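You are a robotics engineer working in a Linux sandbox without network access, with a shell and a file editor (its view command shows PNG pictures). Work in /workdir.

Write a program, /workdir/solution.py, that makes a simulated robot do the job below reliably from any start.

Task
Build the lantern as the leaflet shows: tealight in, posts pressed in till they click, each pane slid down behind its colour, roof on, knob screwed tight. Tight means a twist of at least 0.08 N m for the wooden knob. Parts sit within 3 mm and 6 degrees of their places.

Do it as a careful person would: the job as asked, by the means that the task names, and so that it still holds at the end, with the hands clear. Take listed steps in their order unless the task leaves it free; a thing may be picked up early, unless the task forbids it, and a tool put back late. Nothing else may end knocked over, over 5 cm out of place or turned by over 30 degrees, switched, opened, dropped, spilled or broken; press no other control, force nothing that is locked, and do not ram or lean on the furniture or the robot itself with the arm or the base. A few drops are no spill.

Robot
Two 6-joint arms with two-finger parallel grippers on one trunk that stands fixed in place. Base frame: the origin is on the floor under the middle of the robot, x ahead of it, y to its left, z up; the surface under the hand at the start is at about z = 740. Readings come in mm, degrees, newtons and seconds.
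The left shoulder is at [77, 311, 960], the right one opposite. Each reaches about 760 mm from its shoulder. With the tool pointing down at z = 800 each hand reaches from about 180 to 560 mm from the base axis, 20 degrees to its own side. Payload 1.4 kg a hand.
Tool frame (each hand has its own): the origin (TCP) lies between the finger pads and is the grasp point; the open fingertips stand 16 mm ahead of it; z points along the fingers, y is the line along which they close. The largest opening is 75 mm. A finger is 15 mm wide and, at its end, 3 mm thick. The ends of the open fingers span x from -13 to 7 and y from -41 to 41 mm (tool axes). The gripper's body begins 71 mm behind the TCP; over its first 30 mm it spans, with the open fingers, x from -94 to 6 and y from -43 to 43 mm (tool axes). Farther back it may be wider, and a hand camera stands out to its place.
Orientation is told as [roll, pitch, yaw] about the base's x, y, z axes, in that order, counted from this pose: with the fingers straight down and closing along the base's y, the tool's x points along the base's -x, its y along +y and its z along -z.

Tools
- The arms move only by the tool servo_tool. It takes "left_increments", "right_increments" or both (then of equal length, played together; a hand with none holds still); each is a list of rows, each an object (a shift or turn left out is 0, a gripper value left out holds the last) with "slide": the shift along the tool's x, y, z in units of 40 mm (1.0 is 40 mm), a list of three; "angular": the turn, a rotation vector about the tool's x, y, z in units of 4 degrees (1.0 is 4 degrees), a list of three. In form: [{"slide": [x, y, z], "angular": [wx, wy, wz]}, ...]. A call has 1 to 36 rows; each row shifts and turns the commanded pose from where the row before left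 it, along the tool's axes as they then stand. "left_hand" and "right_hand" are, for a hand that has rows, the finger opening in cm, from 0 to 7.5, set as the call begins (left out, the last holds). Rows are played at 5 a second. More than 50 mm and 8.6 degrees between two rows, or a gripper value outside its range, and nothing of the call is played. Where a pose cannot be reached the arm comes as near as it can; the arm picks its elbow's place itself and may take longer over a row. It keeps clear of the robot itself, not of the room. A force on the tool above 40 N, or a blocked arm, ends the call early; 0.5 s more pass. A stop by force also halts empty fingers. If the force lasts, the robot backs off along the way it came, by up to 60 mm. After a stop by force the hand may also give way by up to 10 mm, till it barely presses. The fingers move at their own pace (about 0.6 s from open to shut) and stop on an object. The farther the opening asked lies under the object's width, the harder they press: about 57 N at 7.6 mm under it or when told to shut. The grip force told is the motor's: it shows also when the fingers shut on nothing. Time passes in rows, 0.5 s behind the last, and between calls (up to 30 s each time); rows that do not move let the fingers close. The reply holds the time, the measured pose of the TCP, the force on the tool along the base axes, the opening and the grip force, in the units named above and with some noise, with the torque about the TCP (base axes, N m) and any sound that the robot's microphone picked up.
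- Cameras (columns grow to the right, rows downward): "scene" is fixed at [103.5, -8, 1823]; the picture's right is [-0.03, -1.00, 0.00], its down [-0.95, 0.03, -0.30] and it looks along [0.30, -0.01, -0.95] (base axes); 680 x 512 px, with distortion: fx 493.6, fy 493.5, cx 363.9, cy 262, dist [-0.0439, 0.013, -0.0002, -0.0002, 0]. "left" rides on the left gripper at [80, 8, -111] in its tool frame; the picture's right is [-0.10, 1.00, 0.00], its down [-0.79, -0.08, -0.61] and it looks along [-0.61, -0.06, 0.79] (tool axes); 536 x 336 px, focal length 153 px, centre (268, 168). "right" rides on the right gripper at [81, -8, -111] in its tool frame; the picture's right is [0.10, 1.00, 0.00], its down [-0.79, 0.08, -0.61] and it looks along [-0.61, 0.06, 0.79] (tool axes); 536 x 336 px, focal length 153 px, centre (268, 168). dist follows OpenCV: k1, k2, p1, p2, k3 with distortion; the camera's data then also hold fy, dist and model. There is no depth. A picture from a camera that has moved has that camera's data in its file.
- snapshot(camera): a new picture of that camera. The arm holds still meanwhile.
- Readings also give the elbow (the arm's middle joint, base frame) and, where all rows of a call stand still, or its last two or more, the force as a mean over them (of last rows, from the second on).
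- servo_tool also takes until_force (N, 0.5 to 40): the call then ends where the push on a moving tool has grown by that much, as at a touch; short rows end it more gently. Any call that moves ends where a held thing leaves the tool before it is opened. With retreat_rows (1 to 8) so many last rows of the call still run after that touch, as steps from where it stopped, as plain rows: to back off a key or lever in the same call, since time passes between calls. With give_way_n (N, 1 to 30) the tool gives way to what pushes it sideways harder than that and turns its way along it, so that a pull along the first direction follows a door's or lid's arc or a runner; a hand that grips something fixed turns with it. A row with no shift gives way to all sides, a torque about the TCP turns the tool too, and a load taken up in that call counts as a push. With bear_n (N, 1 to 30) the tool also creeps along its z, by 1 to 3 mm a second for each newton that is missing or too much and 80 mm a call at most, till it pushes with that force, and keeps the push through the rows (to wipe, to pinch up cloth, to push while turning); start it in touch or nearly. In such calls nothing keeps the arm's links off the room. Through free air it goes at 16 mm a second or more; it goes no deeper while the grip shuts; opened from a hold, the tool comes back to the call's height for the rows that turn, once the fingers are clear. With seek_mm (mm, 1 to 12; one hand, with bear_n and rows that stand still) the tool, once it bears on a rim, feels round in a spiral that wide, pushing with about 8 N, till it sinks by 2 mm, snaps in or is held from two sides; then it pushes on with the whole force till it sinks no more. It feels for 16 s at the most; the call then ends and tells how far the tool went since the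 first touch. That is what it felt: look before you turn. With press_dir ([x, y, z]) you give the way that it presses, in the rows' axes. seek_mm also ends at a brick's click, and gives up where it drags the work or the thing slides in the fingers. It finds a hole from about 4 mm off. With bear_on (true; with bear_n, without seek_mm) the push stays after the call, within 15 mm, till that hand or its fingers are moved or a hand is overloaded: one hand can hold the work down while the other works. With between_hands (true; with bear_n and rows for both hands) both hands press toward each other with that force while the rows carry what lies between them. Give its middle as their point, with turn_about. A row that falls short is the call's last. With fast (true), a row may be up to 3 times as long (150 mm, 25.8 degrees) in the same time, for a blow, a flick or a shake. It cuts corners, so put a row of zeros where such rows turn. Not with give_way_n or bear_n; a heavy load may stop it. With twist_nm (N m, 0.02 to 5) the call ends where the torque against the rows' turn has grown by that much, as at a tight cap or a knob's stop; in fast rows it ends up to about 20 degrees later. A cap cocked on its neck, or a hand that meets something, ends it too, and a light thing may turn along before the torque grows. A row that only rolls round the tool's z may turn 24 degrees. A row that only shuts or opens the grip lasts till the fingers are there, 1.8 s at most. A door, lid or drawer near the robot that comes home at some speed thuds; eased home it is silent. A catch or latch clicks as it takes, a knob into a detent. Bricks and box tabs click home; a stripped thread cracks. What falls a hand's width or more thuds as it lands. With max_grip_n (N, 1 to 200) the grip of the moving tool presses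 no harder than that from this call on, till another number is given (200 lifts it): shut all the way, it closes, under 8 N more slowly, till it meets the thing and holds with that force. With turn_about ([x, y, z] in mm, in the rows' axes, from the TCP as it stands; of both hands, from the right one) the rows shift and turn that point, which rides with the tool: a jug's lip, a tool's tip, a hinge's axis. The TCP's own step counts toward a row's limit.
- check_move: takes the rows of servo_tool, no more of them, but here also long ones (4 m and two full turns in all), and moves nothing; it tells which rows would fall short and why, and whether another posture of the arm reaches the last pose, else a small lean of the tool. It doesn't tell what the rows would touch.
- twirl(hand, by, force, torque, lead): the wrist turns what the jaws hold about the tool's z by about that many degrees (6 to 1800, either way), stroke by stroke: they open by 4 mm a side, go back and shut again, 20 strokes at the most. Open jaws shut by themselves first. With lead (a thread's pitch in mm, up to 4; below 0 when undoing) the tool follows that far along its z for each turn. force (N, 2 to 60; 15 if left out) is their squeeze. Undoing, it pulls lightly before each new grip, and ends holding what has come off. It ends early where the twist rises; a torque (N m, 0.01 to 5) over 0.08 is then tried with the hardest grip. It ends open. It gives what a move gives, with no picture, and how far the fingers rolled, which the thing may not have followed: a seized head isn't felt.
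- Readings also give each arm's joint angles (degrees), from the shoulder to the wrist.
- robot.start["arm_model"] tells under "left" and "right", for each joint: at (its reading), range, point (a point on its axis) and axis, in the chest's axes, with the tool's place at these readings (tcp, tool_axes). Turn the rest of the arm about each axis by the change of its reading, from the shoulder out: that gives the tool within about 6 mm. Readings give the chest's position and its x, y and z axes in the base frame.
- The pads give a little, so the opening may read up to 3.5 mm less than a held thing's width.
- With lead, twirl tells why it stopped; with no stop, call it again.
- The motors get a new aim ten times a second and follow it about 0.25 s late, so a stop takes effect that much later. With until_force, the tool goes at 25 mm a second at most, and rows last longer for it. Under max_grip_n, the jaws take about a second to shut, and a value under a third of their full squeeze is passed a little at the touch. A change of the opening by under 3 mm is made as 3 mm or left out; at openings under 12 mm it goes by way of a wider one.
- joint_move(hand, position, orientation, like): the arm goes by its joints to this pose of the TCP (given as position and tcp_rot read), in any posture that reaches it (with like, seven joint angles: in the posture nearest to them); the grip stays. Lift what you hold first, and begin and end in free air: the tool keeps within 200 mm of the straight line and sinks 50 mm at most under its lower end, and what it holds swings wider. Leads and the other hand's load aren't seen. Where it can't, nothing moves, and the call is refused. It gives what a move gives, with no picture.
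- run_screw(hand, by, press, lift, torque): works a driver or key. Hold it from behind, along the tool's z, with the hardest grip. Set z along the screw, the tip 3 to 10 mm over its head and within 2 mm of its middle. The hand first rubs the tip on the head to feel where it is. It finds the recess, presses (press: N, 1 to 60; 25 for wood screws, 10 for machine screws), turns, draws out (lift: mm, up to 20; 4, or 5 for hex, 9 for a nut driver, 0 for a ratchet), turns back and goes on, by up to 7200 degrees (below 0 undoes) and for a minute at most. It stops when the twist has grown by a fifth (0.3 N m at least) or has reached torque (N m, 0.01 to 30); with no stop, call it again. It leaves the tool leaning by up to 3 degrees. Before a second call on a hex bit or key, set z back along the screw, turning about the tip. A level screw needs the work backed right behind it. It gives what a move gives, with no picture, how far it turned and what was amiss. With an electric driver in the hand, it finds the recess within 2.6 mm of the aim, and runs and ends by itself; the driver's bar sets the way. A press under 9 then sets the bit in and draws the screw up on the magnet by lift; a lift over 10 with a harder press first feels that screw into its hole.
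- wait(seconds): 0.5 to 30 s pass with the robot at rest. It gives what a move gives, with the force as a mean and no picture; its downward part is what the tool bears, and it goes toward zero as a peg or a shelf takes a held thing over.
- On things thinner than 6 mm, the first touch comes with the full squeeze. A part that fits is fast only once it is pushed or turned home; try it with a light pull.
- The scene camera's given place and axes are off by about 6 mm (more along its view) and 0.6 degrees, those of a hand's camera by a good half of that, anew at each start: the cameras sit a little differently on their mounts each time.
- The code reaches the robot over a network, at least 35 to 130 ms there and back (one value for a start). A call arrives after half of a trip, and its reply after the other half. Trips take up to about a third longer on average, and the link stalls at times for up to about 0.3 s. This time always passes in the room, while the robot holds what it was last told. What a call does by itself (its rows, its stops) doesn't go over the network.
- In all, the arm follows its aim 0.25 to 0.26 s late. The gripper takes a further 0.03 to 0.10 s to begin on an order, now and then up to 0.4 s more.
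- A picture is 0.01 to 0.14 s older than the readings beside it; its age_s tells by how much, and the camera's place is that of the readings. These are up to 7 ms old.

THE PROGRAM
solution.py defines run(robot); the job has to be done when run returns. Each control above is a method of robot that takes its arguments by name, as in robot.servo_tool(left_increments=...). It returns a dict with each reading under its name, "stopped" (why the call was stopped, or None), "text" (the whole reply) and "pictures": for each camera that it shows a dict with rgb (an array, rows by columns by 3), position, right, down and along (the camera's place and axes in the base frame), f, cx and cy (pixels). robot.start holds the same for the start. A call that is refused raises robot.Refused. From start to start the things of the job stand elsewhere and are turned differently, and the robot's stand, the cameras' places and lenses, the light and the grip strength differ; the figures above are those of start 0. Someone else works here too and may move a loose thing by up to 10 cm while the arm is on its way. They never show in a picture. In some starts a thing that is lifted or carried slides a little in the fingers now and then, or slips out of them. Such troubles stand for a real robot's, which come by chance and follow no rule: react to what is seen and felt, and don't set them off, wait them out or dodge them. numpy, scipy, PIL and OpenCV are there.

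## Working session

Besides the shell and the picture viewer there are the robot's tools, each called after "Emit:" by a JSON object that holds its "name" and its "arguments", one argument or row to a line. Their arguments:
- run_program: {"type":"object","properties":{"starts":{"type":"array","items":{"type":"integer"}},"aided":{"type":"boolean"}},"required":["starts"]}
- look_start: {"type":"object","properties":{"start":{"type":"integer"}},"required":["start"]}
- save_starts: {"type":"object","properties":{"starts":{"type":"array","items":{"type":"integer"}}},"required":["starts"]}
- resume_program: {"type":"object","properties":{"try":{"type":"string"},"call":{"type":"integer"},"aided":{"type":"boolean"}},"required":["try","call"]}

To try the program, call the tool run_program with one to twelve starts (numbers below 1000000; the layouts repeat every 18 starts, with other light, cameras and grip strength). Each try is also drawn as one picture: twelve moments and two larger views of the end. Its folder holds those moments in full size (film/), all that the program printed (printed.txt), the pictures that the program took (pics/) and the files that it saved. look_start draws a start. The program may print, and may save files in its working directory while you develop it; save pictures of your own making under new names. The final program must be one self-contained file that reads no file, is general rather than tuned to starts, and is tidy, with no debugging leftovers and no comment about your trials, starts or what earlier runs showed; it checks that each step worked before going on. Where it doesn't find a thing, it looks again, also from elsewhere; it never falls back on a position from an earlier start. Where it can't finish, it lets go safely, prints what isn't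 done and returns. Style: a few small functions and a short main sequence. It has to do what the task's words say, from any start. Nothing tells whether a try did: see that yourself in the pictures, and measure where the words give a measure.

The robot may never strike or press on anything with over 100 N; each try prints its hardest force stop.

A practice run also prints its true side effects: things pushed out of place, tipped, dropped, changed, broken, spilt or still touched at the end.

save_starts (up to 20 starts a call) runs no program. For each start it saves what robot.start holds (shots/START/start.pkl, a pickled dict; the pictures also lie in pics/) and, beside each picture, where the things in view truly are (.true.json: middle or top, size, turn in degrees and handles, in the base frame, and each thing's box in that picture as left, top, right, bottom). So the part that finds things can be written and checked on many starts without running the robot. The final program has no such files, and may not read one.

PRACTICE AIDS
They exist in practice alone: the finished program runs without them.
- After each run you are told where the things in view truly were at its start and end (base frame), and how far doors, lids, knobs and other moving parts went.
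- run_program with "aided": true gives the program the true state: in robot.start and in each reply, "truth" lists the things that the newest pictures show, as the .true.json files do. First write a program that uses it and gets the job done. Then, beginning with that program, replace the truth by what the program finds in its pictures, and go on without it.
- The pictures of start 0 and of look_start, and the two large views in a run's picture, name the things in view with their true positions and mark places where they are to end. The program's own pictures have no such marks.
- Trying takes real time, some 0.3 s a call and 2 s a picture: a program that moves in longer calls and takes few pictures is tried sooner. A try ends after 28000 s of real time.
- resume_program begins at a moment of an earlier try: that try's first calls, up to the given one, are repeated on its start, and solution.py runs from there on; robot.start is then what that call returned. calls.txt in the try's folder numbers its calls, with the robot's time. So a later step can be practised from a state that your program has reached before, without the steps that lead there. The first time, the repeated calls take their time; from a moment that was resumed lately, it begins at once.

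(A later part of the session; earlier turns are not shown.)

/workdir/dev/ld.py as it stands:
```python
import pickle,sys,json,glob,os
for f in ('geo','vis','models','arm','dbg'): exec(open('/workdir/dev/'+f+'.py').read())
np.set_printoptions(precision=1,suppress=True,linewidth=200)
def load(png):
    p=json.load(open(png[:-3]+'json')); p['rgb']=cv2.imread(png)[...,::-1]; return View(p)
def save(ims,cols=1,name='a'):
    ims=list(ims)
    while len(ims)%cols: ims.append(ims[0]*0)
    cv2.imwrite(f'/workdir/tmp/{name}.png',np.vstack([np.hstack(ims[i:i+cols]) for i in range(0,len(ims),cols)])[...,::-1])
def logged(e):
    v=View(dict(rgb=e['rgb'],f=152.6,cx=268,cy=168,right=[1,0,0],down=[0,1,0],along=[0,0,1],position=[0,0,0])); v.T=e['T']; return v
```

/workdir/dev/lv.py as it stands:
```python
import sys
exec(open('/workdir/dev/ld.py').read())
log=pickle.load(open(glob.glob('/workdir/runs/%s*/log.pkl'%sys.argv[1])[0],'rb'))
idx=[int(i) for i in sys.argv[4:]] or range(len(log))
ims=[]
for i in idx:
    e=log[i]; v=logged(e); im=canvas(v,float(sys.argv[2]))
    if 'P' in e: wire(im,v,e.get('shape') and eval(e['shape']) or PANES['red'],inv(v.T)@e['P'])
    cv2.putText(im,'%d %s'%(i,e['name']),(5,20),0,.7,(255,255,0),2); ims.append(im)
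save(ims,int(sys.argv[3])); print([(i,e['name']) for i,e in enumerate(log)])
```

```bash
cd /workdir; python src/lv.py 036_start52 1.5 2 45 46 55 56; grep -n "===== yellow" -A75 runs/036_start55/printed.txt | grep -v "swing lack\|look [lr]" | cut -c1-230 | sed 's/  */ /g' | head -44; grep "again" runs/036_start55/printed.txt | uniq -c
```

```text
324:[287 308s] ===== yellow pane 5
325-[287 308s] plan yellow pane 3.5 yaw 90 lean 63 -> yaw 91 lean 63 cpu 21
326-[288 311s] swing l [-215.8 79.3 202.3] yaw -78 lean 56 lag [-0.7 -0.7 2.1]
335-[289 313s] swing r [ -1.6 -59.5 243.9] yaw 12 lean 31 lag [ 1.8 2.2 -3. ]
336-[290 317s] swing r [ -46.1 -145. 110.2] yaw 90 lean 63 lag [ 0.3 -0.4 -1.9]
340-[298 322s] settled [1.3 0.6 0.5] [ 0.1 -0.1 -0.3] lag [ 1.5 0. -0.7]
341-[299 324s] fingers r 0 -> 2.2 54.8
347-[302 328s] swing r [-21.1 -48.7 259. ] yaw 91 lean 62 lag [ 0.2 0.7 -4.7]
348-[303 330s] swing r [ 41.8 19.8 201.7] yaw 91 lean 63 lag [-2.2 -1.5 -0.8]
351-[305 330s] watch yellow pane [86, 87] 0.67 (0.67 0.67) moved [-1.3 -0.2 -1.6 0. -0.4 -0.1] | est [ 42.9 -1.1 169.6] true [ 44. -2. 169.] tilt 0
354-[308 332s] watch yellow pane [88, 89] 0.63 (0.63 0.63) moved [-0.2 -0.1 -0.2 -0.1 0.1 -0.1] | est [ 44.4 0.9 155.9] true [ 45. 0. 155.] tilt 0
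355-[310 334s] settled [ 0.4 -0.2 -0.3] [-0. 0. 0.] lag [-0.4 0.4 -1. ]
356-[311 335s] sink [ -0.3 0.2 102. ] [-0. 0.1 -0. ] lag [-0.7 0.7 -1.2] limit 5.5 F [-5. -2.3 0.9]
357-[312 336s] sink [-0.1 -0.7 98.8] [-0. 0.2 -0. ] lag [-0.5 0.1 -0.9] limit 5.5 F [ 0.4 -0.7 0.3]
358-[313 337s] sink [-0.7 -0.2 96.1] [-0.1 0.2 -0.1] lag [-1. 0.2 -0.2] limit 5.5 F [-1.4 0.4 1.1]
359-[314 338s] sink [ 0.1 -0.7 90.4] [-0. 0.1 -0.1] lag [-0.7 -0.3 -2.3] limit 5.5 F [-0.3 -1.4 0.4]
360-[315 340s] sink [ 0.2 -0.6 68.3] [ 0.1 -0.1 -0.2] lag [-0.6 -0.6 0.5] limit 5.5 F [-3.3 -1.1 1.4]
361-[316 341s] sink [-0.4 0.8 42.9] [ 0.2 -0.2 -0. ] lag [-1.4 0.4 -0. ] limit 5.5 F [-3.5 -1.2 1.5]
362-[317 343s] sink [-1.9 1.4 23.4] [0.8 0.7 0.6] lag [-2.4 0.7 5.6] limit 5.5 F [-1.7 -2.5 5.9]
365-[320 347s] watch yellow pane [90, 91] 0.68 (0.68 0.61) moved [ 1.8 0.1 -0.4 -0.2 -0.1 -0.2] | est [ 45.1 0.3 152.6] true [ 46. 1. 152.] tilt 1
368-[323 348s] watch yellow pane [92, 93] 0.63 (0.63 0.63) moved [-0.6 0.1 -0. 0. -0.2 -0.1] | est [ 45.7 4. 158. ] true [ 47. 4. 158.] tilt 0
369-[326 351s] settled [-0.3 -1.1 -2.6] [ 0.1 0.1 -0. ] lag [-0.8 1.2 -4.2]
370-[327 352s] sink [ 0. -0.4 103.4] [-0. -0.1 0. ] lag [-0.9 1.1 -0.7] limit 6.3 F [1.6 1.1 0.3]
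371-[328 353s] sink [ 0.4 0.2 101.7] [-0. -0.2 0.1] lag [-0.9 1.5 1.2] limit 6.3 F [2.5 0.9 1.2]
372-[329 354s] sink [ 0.4 -0.7 98.1] [-0. -0.1 -0.1] lag [-0.7 0.7 1. ] limit 6.3 F [-1.3 -1.4 0.4]
373-[330 355s] sink [ 0.1 0.1 97. ] [ 0.5 -0.1 -0.1] lag [-0.6 0.4 3.6] limit 6.3 F [ 5.4 -0.7 6.3]
374-[331 356s] sink [-0.7 -0.5 91. ] [-0. 0.1 -0.1] lag [-1.2 0.1 0.9] limit 6.3 F [ 0.2 -0.8 1.7]
375-[332 358s] sink [-0.8 -1. 67.4] [-0.5 0.2 -0.1] lag [-1.6 0.1 2.1] limit 6.3 F [ 1. -1. 1.7]
376-[333 360s] sink [-0.5 -1.4 36.7] [-0.4 0.3 -0.3] lag [-1.5 -0.5 -3.7] limit 6.3 F [ 7.8 2.2 -1.6]
377-[334 361s] sink [-1.9 0.8 21.9] [1. 0.8 0.3] lag [-2.4 -0.5 6.8] limit 6.3 F [-9.6 -9.3 9. ]
380-[337 365s] watch yellow pane [94, 95] 0.63 (0.63 0.63) moved [-0.5 0.1 0.5 -0. -0. -0.2] | est [ 45.3 2.3 155.4] true [ 47. 2. 155.] tilt 1
383-[340 367s] watch yellow pane [96, 97] 0.59 (0.59 0.63) moved [-1.4 0. 1. -0. -0.1 -0. ] | est [ 45.1 1.4 155.4] true [ 46. 1. 155.] tilt 1
384-[343 370s] settled [-0.1 0.5 0.9] [ 0.1 -0. 0.1] lag [-0.5 2.4 0.4]
385-[344 371s] sink [ -1.1 -1.1 102.5] [-0.1 0.3 -0.2] lag [-1.2 1.2 -0.5] limit 5.0 F [-8.9 -2.1 -2.6]
386-[345 372s] sink [ 0.3 0.7 100.7] [ 0.1 -0.4 -0.1] lag [-1.3 2.1 1.3] limit 5.0 F [7.8 2.3 2.7]
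387-[346 373s] sink [ 2.9 0.5 100.3] [ 0.3 -0.5 -0.2] lag [1. 2.1 4.4] limit 5.0 F [-0.9 -0.5 1.2]
388-[347 374s] sink [ 1.9 2.8 99.6] [ 0.7 -0.3 0.2] lag [1.8 4. 7.4] limit 5.0 F [-9.1 -2.2 2. ]
391-[350 375s] watch yellow pane [98, 99] 0.62 (0.62 0.62) moved [ 1.2 0.2 -1.7 -0.1 0.2 -0.2] | est [ 50.6 0.2 159. ] true [ 52. 0. 159.] tilt 1
392-the yellow pane sits askew in the fingers; trying again
393-[351 378s] fingers r 0 -> 2.2 55.0
395-[353 380s] swing r [ 18.9 -70.4 229.9] yaw 90 lean 62 lag [ 3.2 2.2 -3. ]
396-[354 382s] swing r [ -45.1 -141. 179.3] yaw 90 lean 62 lag [ 1.1 1.2 -1.2]
399-[360 386s] settled [-0.7 -0.4 -0.6] [ 0.3 -0.1 -0.1] lag [ 0.3 0.8 -1.9]
      3 the yellow pane sits askew in the fingers; trying again
      1 the yellow pane does not go into its place; trying again
      1 the yellow pane sits askew in the fingers; trying again
```

View /workdir/tmp/a.png

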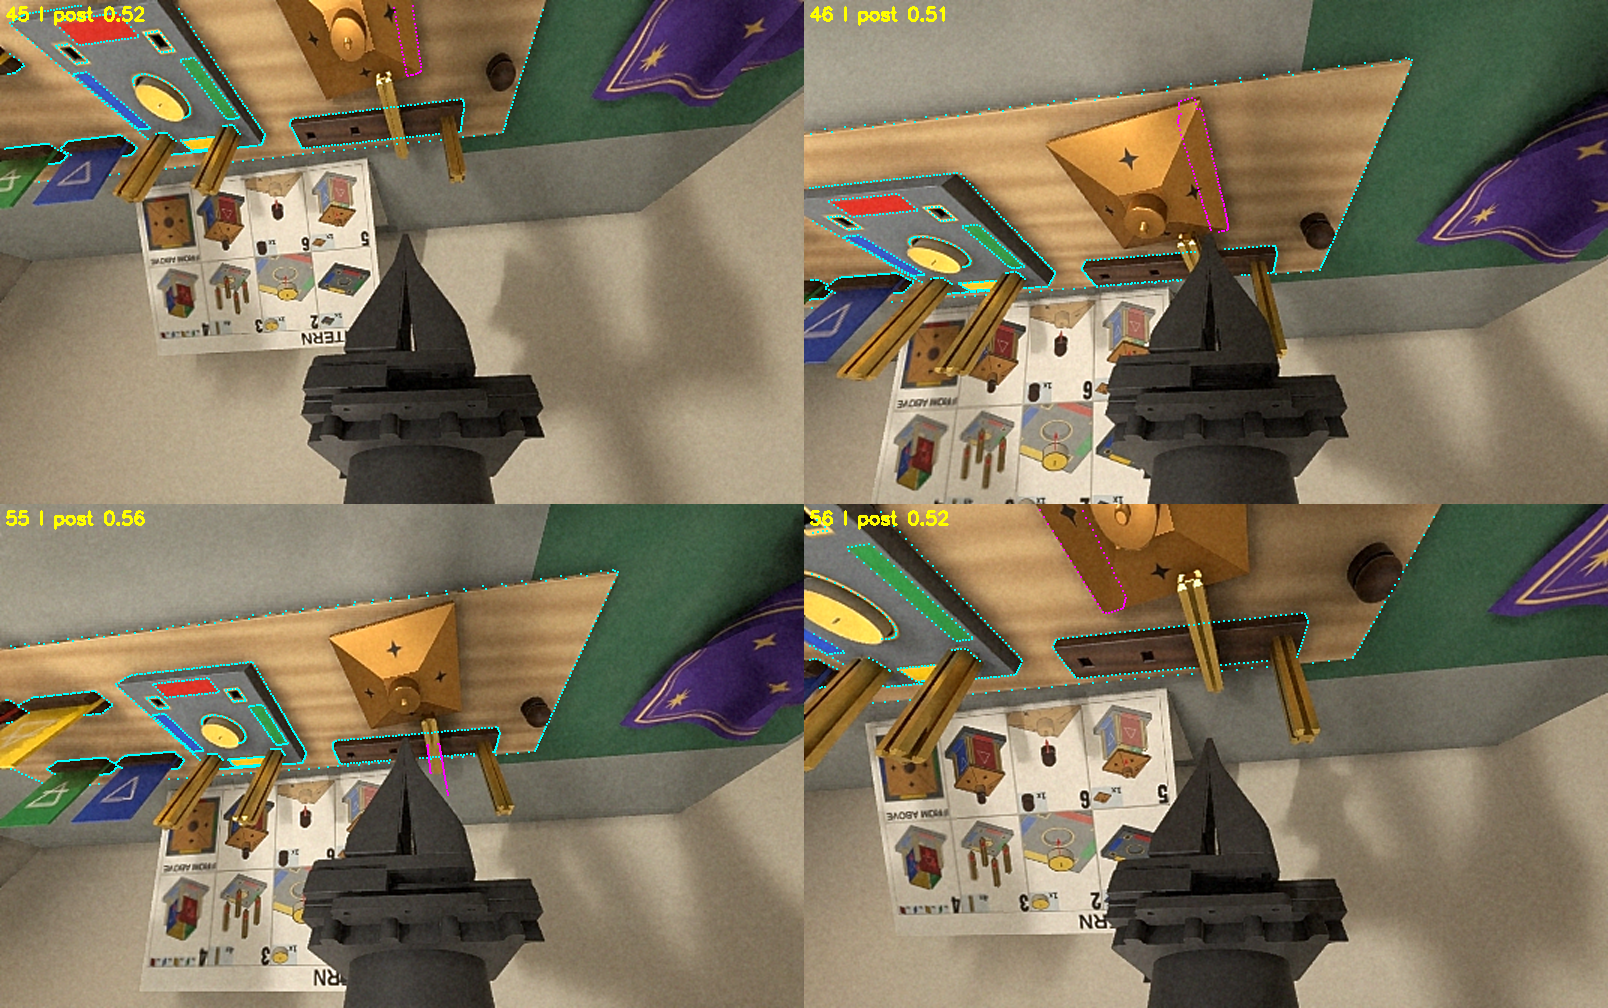

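```bash
cd /workdir/src; wc -l *.py; cat a_geo.py b_vis.py c_kit.py
```

```text
  100 a_geo.py
  197 b_vis.py
  115 c_kit.py
  318 d_arm.py
  188 e_find.py
  331 f_job.py
   46 lv.py
   16 odd.py
   14 offline.py
   60 plantest.py
   27 replay.py
    2 sub.py
  124 z_dev.py
 1538 total
"""Builds the lantern: tealight in, posts clicked home, panes behind their colours, roof on, knob screwed tight.

The hands' readings are off by millimetres and degrees, so every picture of a hand's camera is matched against a
model of the kit. That tells where the hand truly is, where the parts lie and how they sit in the fingers.
"""
from contextlib import suppress
from dataclasses import dataclass
from functools import lru_cache

import cv2
import numpy as np
from scipy.linalg import block_diag
from scipy.optimize import linear_sum_assignment
from scipy.spatial import ConvexHull
from scipy.spatial.transform import Rotation


class Trouble(Exception):
    """A step did not work out."""


# ------------------------------------------------------------------ geometry (mm, degrees, 4 x 4 poses)

DOWN = np.diag([-1.0, 1.0, -1.0])


def rot(vector):
    return Rotation.from_rotvec(vector, degrees=True).as_matrix()


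def pose(R=np.eye(3), p=(0, 0, 0)):
    T = np.eye(4)
    T[:3, :3], T[:3, 3] = R, p
    return T


def shift(x=0, y=0, z=0):
    return pose(p=(x, y, z))


def spin(degrees):
    return pose(rot([0, 0, degrees]))


def pitch(degrees):
    return pose(rot([0, degrees, 0]))


def nudge(x):
    """The pose for a shift and a rotation vector, or one pose for each row of them."""
    T = np.tile(np.eye(4), x.shape[:-1] + (1, 1))
    T[..., :3, :3], T[..., :3, 3] = rot(x[..., 3:]), x[..., :3]
    return T


def inv(T):
    return pose(T[:3, :3].T, -T[:3, :3].T @ T[:3, 3])


def gap(A, B):
    """Shift and turn from pose A to pose B, along A's axes."""
    D = inv(A) @ B
    return np.r_[D[:3, 3], Rotation.from_matrix(D[:3, :3]).as_rotvec(degrees=True)]


def apply(T, points):
    return np.asarray(points, float) @ T[:3, :3].T + T[:3, 3]


def norm(v):
    return np.linalg.norm(v, axis=-1)


def unit(v):
    return v / (norm(v)[..., None] + 1e-9)


def grid(*axes):
    return np.stack(np.meshgrid(*axes, indexing="ij"), -1).reshape(-1, len(axes)).astype(float)


def variances(*deviations):
    return np.diag(np.square(deviations, dtype=float))


def tool(yaw, lean, p=(0, 0, 0)):
    """Fingers down, leaned forward about the closing line, then turned about the vertical."""
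    return pose(rot([0, 0, yaw]) @ rot([0, -lean, 0]) @ DOWN, p)


def box(centre, size):
    return grid(*[(-.5, .5)] * 3) * size + centre


def lathe(*rings, n=24):
    """Points of a round body, given as (radius, height) pairs."""
    a = np.arange(n) * 2 * np.pi / n
    return np.vstack([np.c_[r * np.cos(a), r * np.sin(a), np.full(n, z)] for r, z in rings])


# ------------------------------------------------------------------ shapes and pictures

# Each material's red, green and blue, and how far its hue and its brightness may stray.
COLOURS = {name: np.array(values) for name, values in dict(
    red=(145, 35, 27, .15, .8), green=(43, 105, 52, .10, .8), blue=(38, 58, 125, .12, .8),
    yellow=(175, 137, 20, .09, .7), slate=(92, 92, 90, .05, .7), inlay=(205, 165, 100, .05, .5),
    wood=(150, 116, 75, .05, .6), shaded_wood=(110, 85, 55, .06, 1.1), walnut=(48, 33, 22, .09, .75),
    brass=(120, 85, 26, .075, .9), copper=(125, 76, 27, .085, .9), wax=(185, 152, 58, .055, .8),
    finger=(38, 36, 33, .07, .75)).items()}


def edge_samples(hull, step):
    """Along a convex hull's edges: place, step to the next sample and the normals of the two faces."""
    for face, others in enumerate(hull.neighbors):
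        for corner, other in enumerate(others):
            n1, n2 = hull.equations[[face, other], :3]
            if face < other and n1 @ n2 < 0.9999:
                a, b = hull.points[np.delete(hull.simplices[face], corner)]
                n = min(int(np.ceil(norm(b - a) / step - 0.07)), 50)
                yield from (np.concatenate([a + (b - a) * (k + .5) / n, (b - a) / n, n1, n2]) for k in range(n))


class Shape:
    """Convex pieces (points, colour, kind) with samples along their edges.

    A "body" shows its outline and hides what is behind it; a "patch" is flat paint,
    a "line" a thin painted line, and a "block" only hides and stands in the way.
    """

    def __init__(self, *pieces, step=3.0, glare=0.0, plain=False, swell=0.3):
        self.solids, drawn, rim = [], [], []
        self.swell = swell      # by about this many pixels, blur and shine may set its outline off all round
        self.plain = plain      # all of one colour: no edge shows against the shape itself
        self.glare = glare      # a shiny face that is seen more flatly than this only mirrors the room
        for points, colour, kind in pieces:
            solid = kind in ("body", "block")
            hull = ConvexHull(points if solid else np.vstack([points, points + [0, 0, 0.01]]))
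            samples = list(edge_samples(hull, step))
            if solid:
                self.solids.append(np.unique(hull.equations.round(4), axis=0))
                rim += [*points, *[s[:3] for s in samples[::2]]]
            if kind != "block":
                drawn += [np.r_[s, points.mean(0), COLOURS[colour], kind == "line"] for s in samples]
        drawn, self.rim = np.reshape(drawn, (-1, 21)), np.array(rim)
        self.point, self.along, self.n1, self.n2, self.inside = np.split(drawn[:, :15], 5, axis=1)
        self.colour, self.line = drawn[:, 15:20], drawn[:, 20] > 0
        self.middle, self.size = (self.rim.max(0) + self.rim.min(0)) / 2, np.ptp(self.rim, axis=0)

    def hides(self, eye, points):
        """Which points lie behind this shape, seen from the eye (all in the shape's frame)."""
        hidden, end = np.zeros(len(points), bool), 1 - 3 / norm(points - eye)
        for planes in self.solids:
            rate = (points - eye) @ planes[:, :3].T + 1e-9
            t = -(planes[:, :3] @ eye + planes[:, 3] + 0.05) / rate
            hidden |= np.where(rate < 0, t, 0).max(1).clip(0) < np.minimum(np.where(rate > 0, t, 1).min(1), end)
        return hidden

    def distance(self, points, far=60.0):
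        """About how near the nearest of the points comes; below 0 it is inside."""
        points = points[(np.abs(points - self.middle) < self.size / 2 + far).all(1)]
        if not len(points):
            return far
        return min((points @ planes[:, :3].T + planes[:, 3]).max(1).min() for planes in self.solids)


def clearance(a, A, b, B):
    """The gap between shape a at pose A and shape b at pose B."""
    return min(b.distance(apply(inv(B) @ A, a.rim)), a.distance(apply(inv(A) @ B, b.rim)))


def likeness(rgb, colour):
    """1 where a pixel has this material's hue, in light or shade; towards 0 elsewhere."""
    total, wanted = rgb.sum(-1) + 15, colour[..., :3].sum(-1) + 15
    hue = norm((rgb + 5) / total[..., None] - (colour[..., :3] + 5) / wanted[..., None])
    return 1 / (1 + (hue / colour[..., 3]) ** 4 + (np.log(total / wanted) / colour[..., 4]) ** 4)


class View:
    """One picture of a hand's camera: "read" is the camera's pose as told, T its true pose in the kit's frame."""

    def __init__(self, picture, gain=1.0):
        self.rgb = (picture["rgb"] * gain).astype(np.float32)
        self.light = ((self.rgb / 255 + 0.055) / 1.055) ** 2.4
        self.f, self.centre = picture["f"], np.array([picture["cx"], picture["cy"]]) - 0.5
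        axes = np.array([picture["right"], picture["down"], picture["along"]]).T
        self.read = pose(Rotation.from_matrix(axes).as_matrix(), picture["position"])
        self.T, self.blockers, self.maps = self.read, [], {}

    def pixels(self, points):
        return points[..., :2] / np.maximum(points[..., 2:], 1.0) * self.f + self.centre

    def sample(self, image, uv):
        flat = uv.reshape(-1, uv.shape[-2], 2).astype(np.float32)
        out = cv2.remap(image, flat[..., 0], flat[..., 1], cv2.INTER_LINEAR, borderMode=cv2.BORDER_REPLICATE)
        return out.reshape(uv.shape[:-1] + image.shape[2:])

    def like(self, colour):
        """The picture's likeness to a material, a little blurred."""
        if tuple(colour) not in self.maps:
            self.maps[tuple(colour)] = cv2.GaussianBlur(likeness(self.rgb, colour).astype(np.float32), (0, 0), 1)
        return self.maps[tuple(colour)]

    def shows(self, points, but=None):
        """Which points (camera frame) are in the picture and not behind a known thing."""
        uv = self.pixels(points)
        seen = (points[:, 2] > 20) & (uv > 3).all(1) & (uv < np.array(self.rgb.shape[1::-1]) - 4).all(1)
        for owner, shape, T in self.blockers:
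            if owner is not but and seen.any():
                back = inv(T)
                seen[seen] = ~shape.hides(back[:3, 3], apply(back, points[seen]))
        return seen

    def mask(self, points):
        """Look for no edges in front of these points (kit frame)."""
        points = apply(inv(self.T), points)
        self.blockers.append((self, Shape((np.vstack([0.2 * points, 0.3 * points]), None, "block")), np.eye(4)))

    def outline(self, shape, T, owner):
        """The shape's visible outline samples at pose T (camera frame): index, inward normal, weight."""
        eye = inv(T)[:3, 3]
        ray = unit(shape.point - eye)
        index = np.flatnonzero(((ray * shape.n1).sum(1) + shape.glare) * ((ray * shape.n2).sum(1) + shape.glare) < 0)
        index = index[self.shows(apply(T, shape.point[index]), owner) & ~shape.hides(eye, shape.point[index])]
        if shape.plain:
            across = unit(np.cross(ray[index], shape.along[index]))
            across *= np.sign((across * (shape.point - shape.inside)[index]).sum(1))[:, None]
            index = index[~shape.hides(eye, eye + 3 * (shape.point[index] + across - eye))]
        point, along = apply(T, shape.point[index]), shape.along[index] @ T[:3, :3].T
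        step = self.pixels(point + along / 2) - self.pixels(point - along / 2)
        normal = unit(step[:, ::-1] * [1, -1])
        inward = self.pixels(point + unit(apply(T, shape.inside[index]) - point)) - self.pixels(point)
        return index, normal * np.sign((normal * inward).sum(1))[:, None], np.minimum(norm(step) / 3, 1)

    def edges(self, uv, normal, colour, line, reach):
        """How far along each normal the piece's edge lies, and how clearly it shows (0 to 1)."""
        s = np.arange(-reach - 2.5, reach + 2.51, 0.5)
        at = uv[:, None] + s[:, None] * normal[:, None]
        light, like = self.sample(self.light, at), likeness(self.sample(self.rgb, at), colour[:, None])
        level = light[:, 4:-4]
        step = norm(light[:, 6:-2] - light[:, 2:-6])
        ridge = (level - (light[:, 7:-1] + light[:, 1:-7]) / 2).sum(2)
        size = np.where(line[:, None], ridge, step)
        fits = np.where(line[:, None], 1, like[:, 8:] * (1 - 0.8 * like[:, :-8]))
        score = (fits * np.clip(size / (norm(level) + 0.01), 0, 0.5) * np.exp(-.5 * (s[4:-4] / reach) ** 2))[:, 1:-1]
        score *= (size[:, 1:-1] >= size[:, :-2]) & (size[:, 1:-1] >= size[:, 2:])
        k, i = score.argmax(1) + 1, np.arange(len(uv))
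        a, b, c = size[i, k - 1], size[i, k], size[i, k + 1]
        offset = s[k + 4] + 0.25 * np.clip((a - c) / np.minimum(a - 2 * b + c, -1e-9), -1, 1)
        return offset, np.clip((score.max(1) - 0.03) / 0.15, 0, 1)


def fit(terms, prior, x, reaches=(4, 3, 2, 1.5, 1.5), doubt=0.0):
    """Move parameters x until the outlines lie on the pictures' edges.

    terms(x) lists (view, shape, pose in the camera, owner); prior is the covariance of x.
    One more parameter lets all outlines swell or shrink a little.
    Returns x, its covariance and the share of the outline that was found, less a little for an unlikely x.
    """
    known, x = np.linalg.inv(block_diag(prior, terms(x)[0][1].swell ** 2)), np.r_[x, 0]
    for reach in reaches:
        moved = [terms(x[:-1] + 0.01 * e) for e in np.eye(len(prior))]
        rows = [np.zeros((0, len(x) + 3))]
        for n, (view, shape, T, owner) in enumerate(terms(x[:-1])):
            index, normal, weight = view.outline(shape, T, owner)
            if len(index):
                point = shape.point[index]
                uv = view.pixels(apply(T, point))
                offset, clear = view.edges(uv, normal, shape.colour[index], shape.line[index], reach)
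                slope = [((view.pixels(apply(m[n][2], point)) - uv) * normal).sum(1) / 0.01 for m in moved]
                filled = ~shape.line[index]
                rows.append(np.c_[offset - x[-1] * filled, clear, weight, np.array(slope).T, filled])
        rows = np.vstack(rows)
        (offset, clear, weight), J, dx = rows[:, :3].T, rows[:, 3:], np.zeros(len(x))
        for scale in (2, 1.5, 1, 1, 1, 1):
            w = clear * weight / (1 + ((offset - J @ dx) / (scale * reach / 4.5)) ** 2) / 0.5 ** 2
            information = J.T @ (J * w[:, None]) + known
            dx = np.linalg.solve(information, J.T @ (w * offset) - known @ x)
        x = x + dx
    found = weight * np.minimum(1.3 * clear, 1) * (np.abs(offset - J @ dx) < 0.8)
    return x[:-1], np.linalg.inv(information)[:-1, :-1], found.sum() / (weight.sum() + 3) - max(x @ known @ x - 6, 0) * doubt


def search(view, shape, T, candidates, owner):
    """How well each candidate pose (camera frame, turned much like T) has the shape's colours inside its outline."""
    index, normal, weight = view.outline(shape, T, owner)
    keep = np.flatnonzero(~shape.line[index])
    keep = keep[::1 + len(keep) // 150]
    index, normal, weight = index[keep], normal[keep], weight[keep]
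    uv = view.pixels(shape.point[index] @ candidates[:, :3, :3].transpose(0, 2, 1) + candidates[:, None, :3, 3])
    score = np.zeros(len(candidates))
    for colour in np.unique(shape.colour[index], axis=0):
        own = (shape.colour[index] == colour).all(1)
        inside, outside = (view.sample(view.like(colour), uv[:, own] + side * normal[own]) for side in (2, -2))
        score += (inside - outside).clip(0) @ weight[own]
    return score / (weight.sum() + 3)


# ------------------------------------------------------------------ the kit and the hand
# The kit's frame stays with the board. Its origin is the middle of the lantern base's top as first seen;
# z is up and x points away from the robot.

TABLE_HEIGHT = 740.0                # about, in the robot's frame
BOARD_TOP, TABLE_TOP = -20.0, -29.0
SOCKET = 44.15                      # the posts stand at +-SOCKET in x and y
BAR = 57.3                          # the middle of a colour bar
PANE_COLOURS = ("red", "green", "blue", "yellow")
POST_RACK = [(68.0, 135.0 + 60 * k) for k in range(4)]
PANE_RACK = [(55.2, -160.0), (55.2, -270.0), (-45.0, -165.0), (-45.0, -275.0)]

BOARD = Shape((box([0, 0.5, -24.5], [209.7, 800, 9]), "shaded_wood", "body"),
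              (box([0, 0.5, BOARD_TOP], [209.7, 800, 0]), "wood", "patch"),
              (box([68.2, 226, -13.9], [35.7, 221, 12.2]), "walnut", "body"),
              *[(box([x, y, -12.2], [19.6, 79.5, 15.6]), "walnut", "body") for x, y in PANE_RACK])
# What the hands keep off: the table, the leaflet behind the board and the room beyond the board's left end.
SURROUNDINGS = Shape((box([0, 0, TABLE_TOP - 30], [1400, 1800, 60]), None, "block"),
                     (np.vstack([box([255, 40, TABLE_TOP], [250, 420, 0]), box([340, 40, 240], [80, 420, 0])]), None, "block"),
                     (box([-50, 650, 0], [360, 290, 80]), None, "block"))
TRUNK = Shape((box([0, 0, 1000], [220, 800, 800]), None, "block"))     # in the robot's frame


def base_shape(sides):
    """The slate base; sides names its colour bars counter-clockwise from +x."""
    pieces = [(box([0, 0, -10], [136, 136, 20]), "slate", "body"), (lathe((22.8, 0.2), n=48), "inlay", "line")]
    for k, colour in enumerate(sides):
        pieces += [(apply(spin(90 * k), box([BAR, 0, 0.2], [16, 60, 0])), colour, "patch"),
                   (apply(spin(90 * k), box([SOCKET, SOCKET, 0.2], [14, 14, 0])), "inlay", "line")]
    return Shape(*pieces)


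def ground(points):
    """The height of the base, the board or the table under these points."""
    off = np.abs(points[..., :2])
    return np.select([(off < 68).all(-1), (off < BOARD.size[:2] / 2).all(-1)], [0, BOARD_TOP], TABLE_TOP)


@dataclass
class Kind:
    """How one kind of part looks and is handled; poses are in the part's frame, with z along its axis."""
    shape: Shape
    colour: str
    symmetry: float     # it looks the same after this turn about its axis
    rests: list         # the attitudes in which it may be found
    grips: list         # the tool's poses for holding it, the better ones first
    width: float        # the fingers' opening as they hold it
    opening: float      # and as they come and go
    squeeze: float      # N
    entry: float        # this high above its place it first meets it
    lift: float = 36.0  # the fingers come and go straight up, by this much
    tilt: float = 2.0   # how far it may lean at rest


def turned(step, end, attitude=np.eye(4)):
    return [spin(a) @ attitude for a in np.arange(0, end, step)]


TEALIGHT = Kind(
    Shape((lathe((19.5, 0), (19.5, 14.5)), "wax", "block"), (lathe((18.9, 14.6), n=32), "wax", "patch"), swell=1),
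    "wax", 20, [np.eye(4)], [tool(0, 25, (-5, 0, 23)), tool(0, 12, (-2, 0, 23)), tool(0, 35, (-7, 0, 22.4))],
    width=38, opening=62, squeeze=15, entry=5, tilt=12)
POST = Kind(
    Shape((box([0, 0, 50], [16, 16, 100]), "brass", "body"), (box([0, 0, -4], [10, 10, 8]), "brass", "body"), plain=True),
    "brass", 90, turned(15, 360, pitch(90)),
    [tool(0, lean, (-2, 0, 68)) for lean in (50, 40, 60)] + [tool(0, lean, (-10, 0, z)) @ spin(roll) for roll in (0, 180)
                                                             for lean, z in ((65, 72), (78, 78), (90, 86))],
    width=15.3, opening=40, squeeze=200, entry=9, lift=56)
PANES = {colour: Kind(
    Shape((box([0, 0, 49], [3, 78, 98]), colour, "body"), glare=0.12), colour, 180,
    turned(15, 360, pitch(90)),
    [tool(90, lean, (0, y, z))
     for lean, y, z in ((35, 0, 72), (43, 6, 72), (57, 16, 78), (27, -3, 72), (63, 20, 82), (18, -8, 72))],
    width=2.1, opening=30, squeeze=200, entry=100, lift=50) for colour in PANE_COLOURS}
ROOF = Kind(
    Shape((np.vstack([box([0, 0, 3.5], [114, 114, 7]), box([0, 0, 29], [34, 34, 0])]), "copper", "body"),
          (lathe((15, 29), (15, 47)), "copper", "body"), (lathe((2.5, 47), (2.5, 57), n=8), "copper", "block"), glare=0.28),
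    "copper", 90,
    turned(10, 90), [spin(yaw) @ tool(0, 50, (-4, 0, 44)) for yaw in (0, 20, -20, 45)],
    width=28.6, opening=55, squeeze=200, entry=6)
KNOB = Kind(
    Shape((lathe((13, 0), (13, 14)), "walnut", "body"),
          (lathe(*[(13 * np.cos(a), 21 + 13 * np.sin(a)) for a in np.radians(np.arange(-30, 90, 15))]), "walnut", "body"),
          plain=True),
    "walnut", 15, [np.eye(4)] + turned(15, 360, pitch(90)),
    [tool(0, 40, (-3, 0, 19.5)), tool(0, 60, (-6, 0, 14)), tool(0, 75, (-6, 0, 12)), tool(0, 88, (-6, 0, 11)),
     tool(0, 90, (-6, 0, 19)) @ spin(180), tool(0, 88, (-12, 0, 13)), tool(0, 90, (-12, 0, 17)) @ spin(180)],
    width=25, opening=39, squeeze=30, entry=3)

# A finger's cross-sections: z, front x, back x, inner y and outer y (beyond half the opening).
FINGER = np.array([[15.5, 5.1, -5.3, 0.1, 3.1], [5, 5.5, -14.8, 0.1, 4.4], [-6, 5.9, -23.7, 0.3, 5.7],
                   [-23, 7.1, -38.1, 1.2, 10.2], [-40, 7, -52.1, 2, 17.9], [-60, 8, -72, 2.5, 24.5],
                   [-71, 8, -92, 2.5, 25]])


def finger_pieces(opening, kind, grow=0.0, sections=FINGER):
    pieces = []
    for side in (1, -1):
        cuts = [[[x + dx, side * (opening / 2 + y + dy), z + grow] for x, dx, y, dy in (
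            (front, grow, inner, -grow), (front, grow, outer, grow), (back, -grow, inner, -grow), (back, -grow, inner, grow + .5))]
            for z, front, back, inner, outer in sections]
        pieces += [(np.array(a + b), "finger", kind) for a, b in zip(cuts, cuts[1:])]
    return pieces


@lru_cache(None)
def hand_shape(opening, camera_side=0):
    """The hand as it hides things from its own camera or, with that camera and its stalk, as it takes up room."""
    body = [box([-44, 0, -86], [104, 100, 42]), box([-45, 0, -180], [76, 76, 160])]
    if camera_side:
        camera = np.array([86.7, 8.7 * camera_side, -119.7])
        body += [apply(pitch(-37.7), box(0, 28)) + camera, np.vstack([box(camera, 14), box([-20, 0, -130], 14)])]
    return Shape(*finger_pieces(opening, "block", 0 if camera_side else 1.5), *[(b, None, "block") for b in body], step=5)
```

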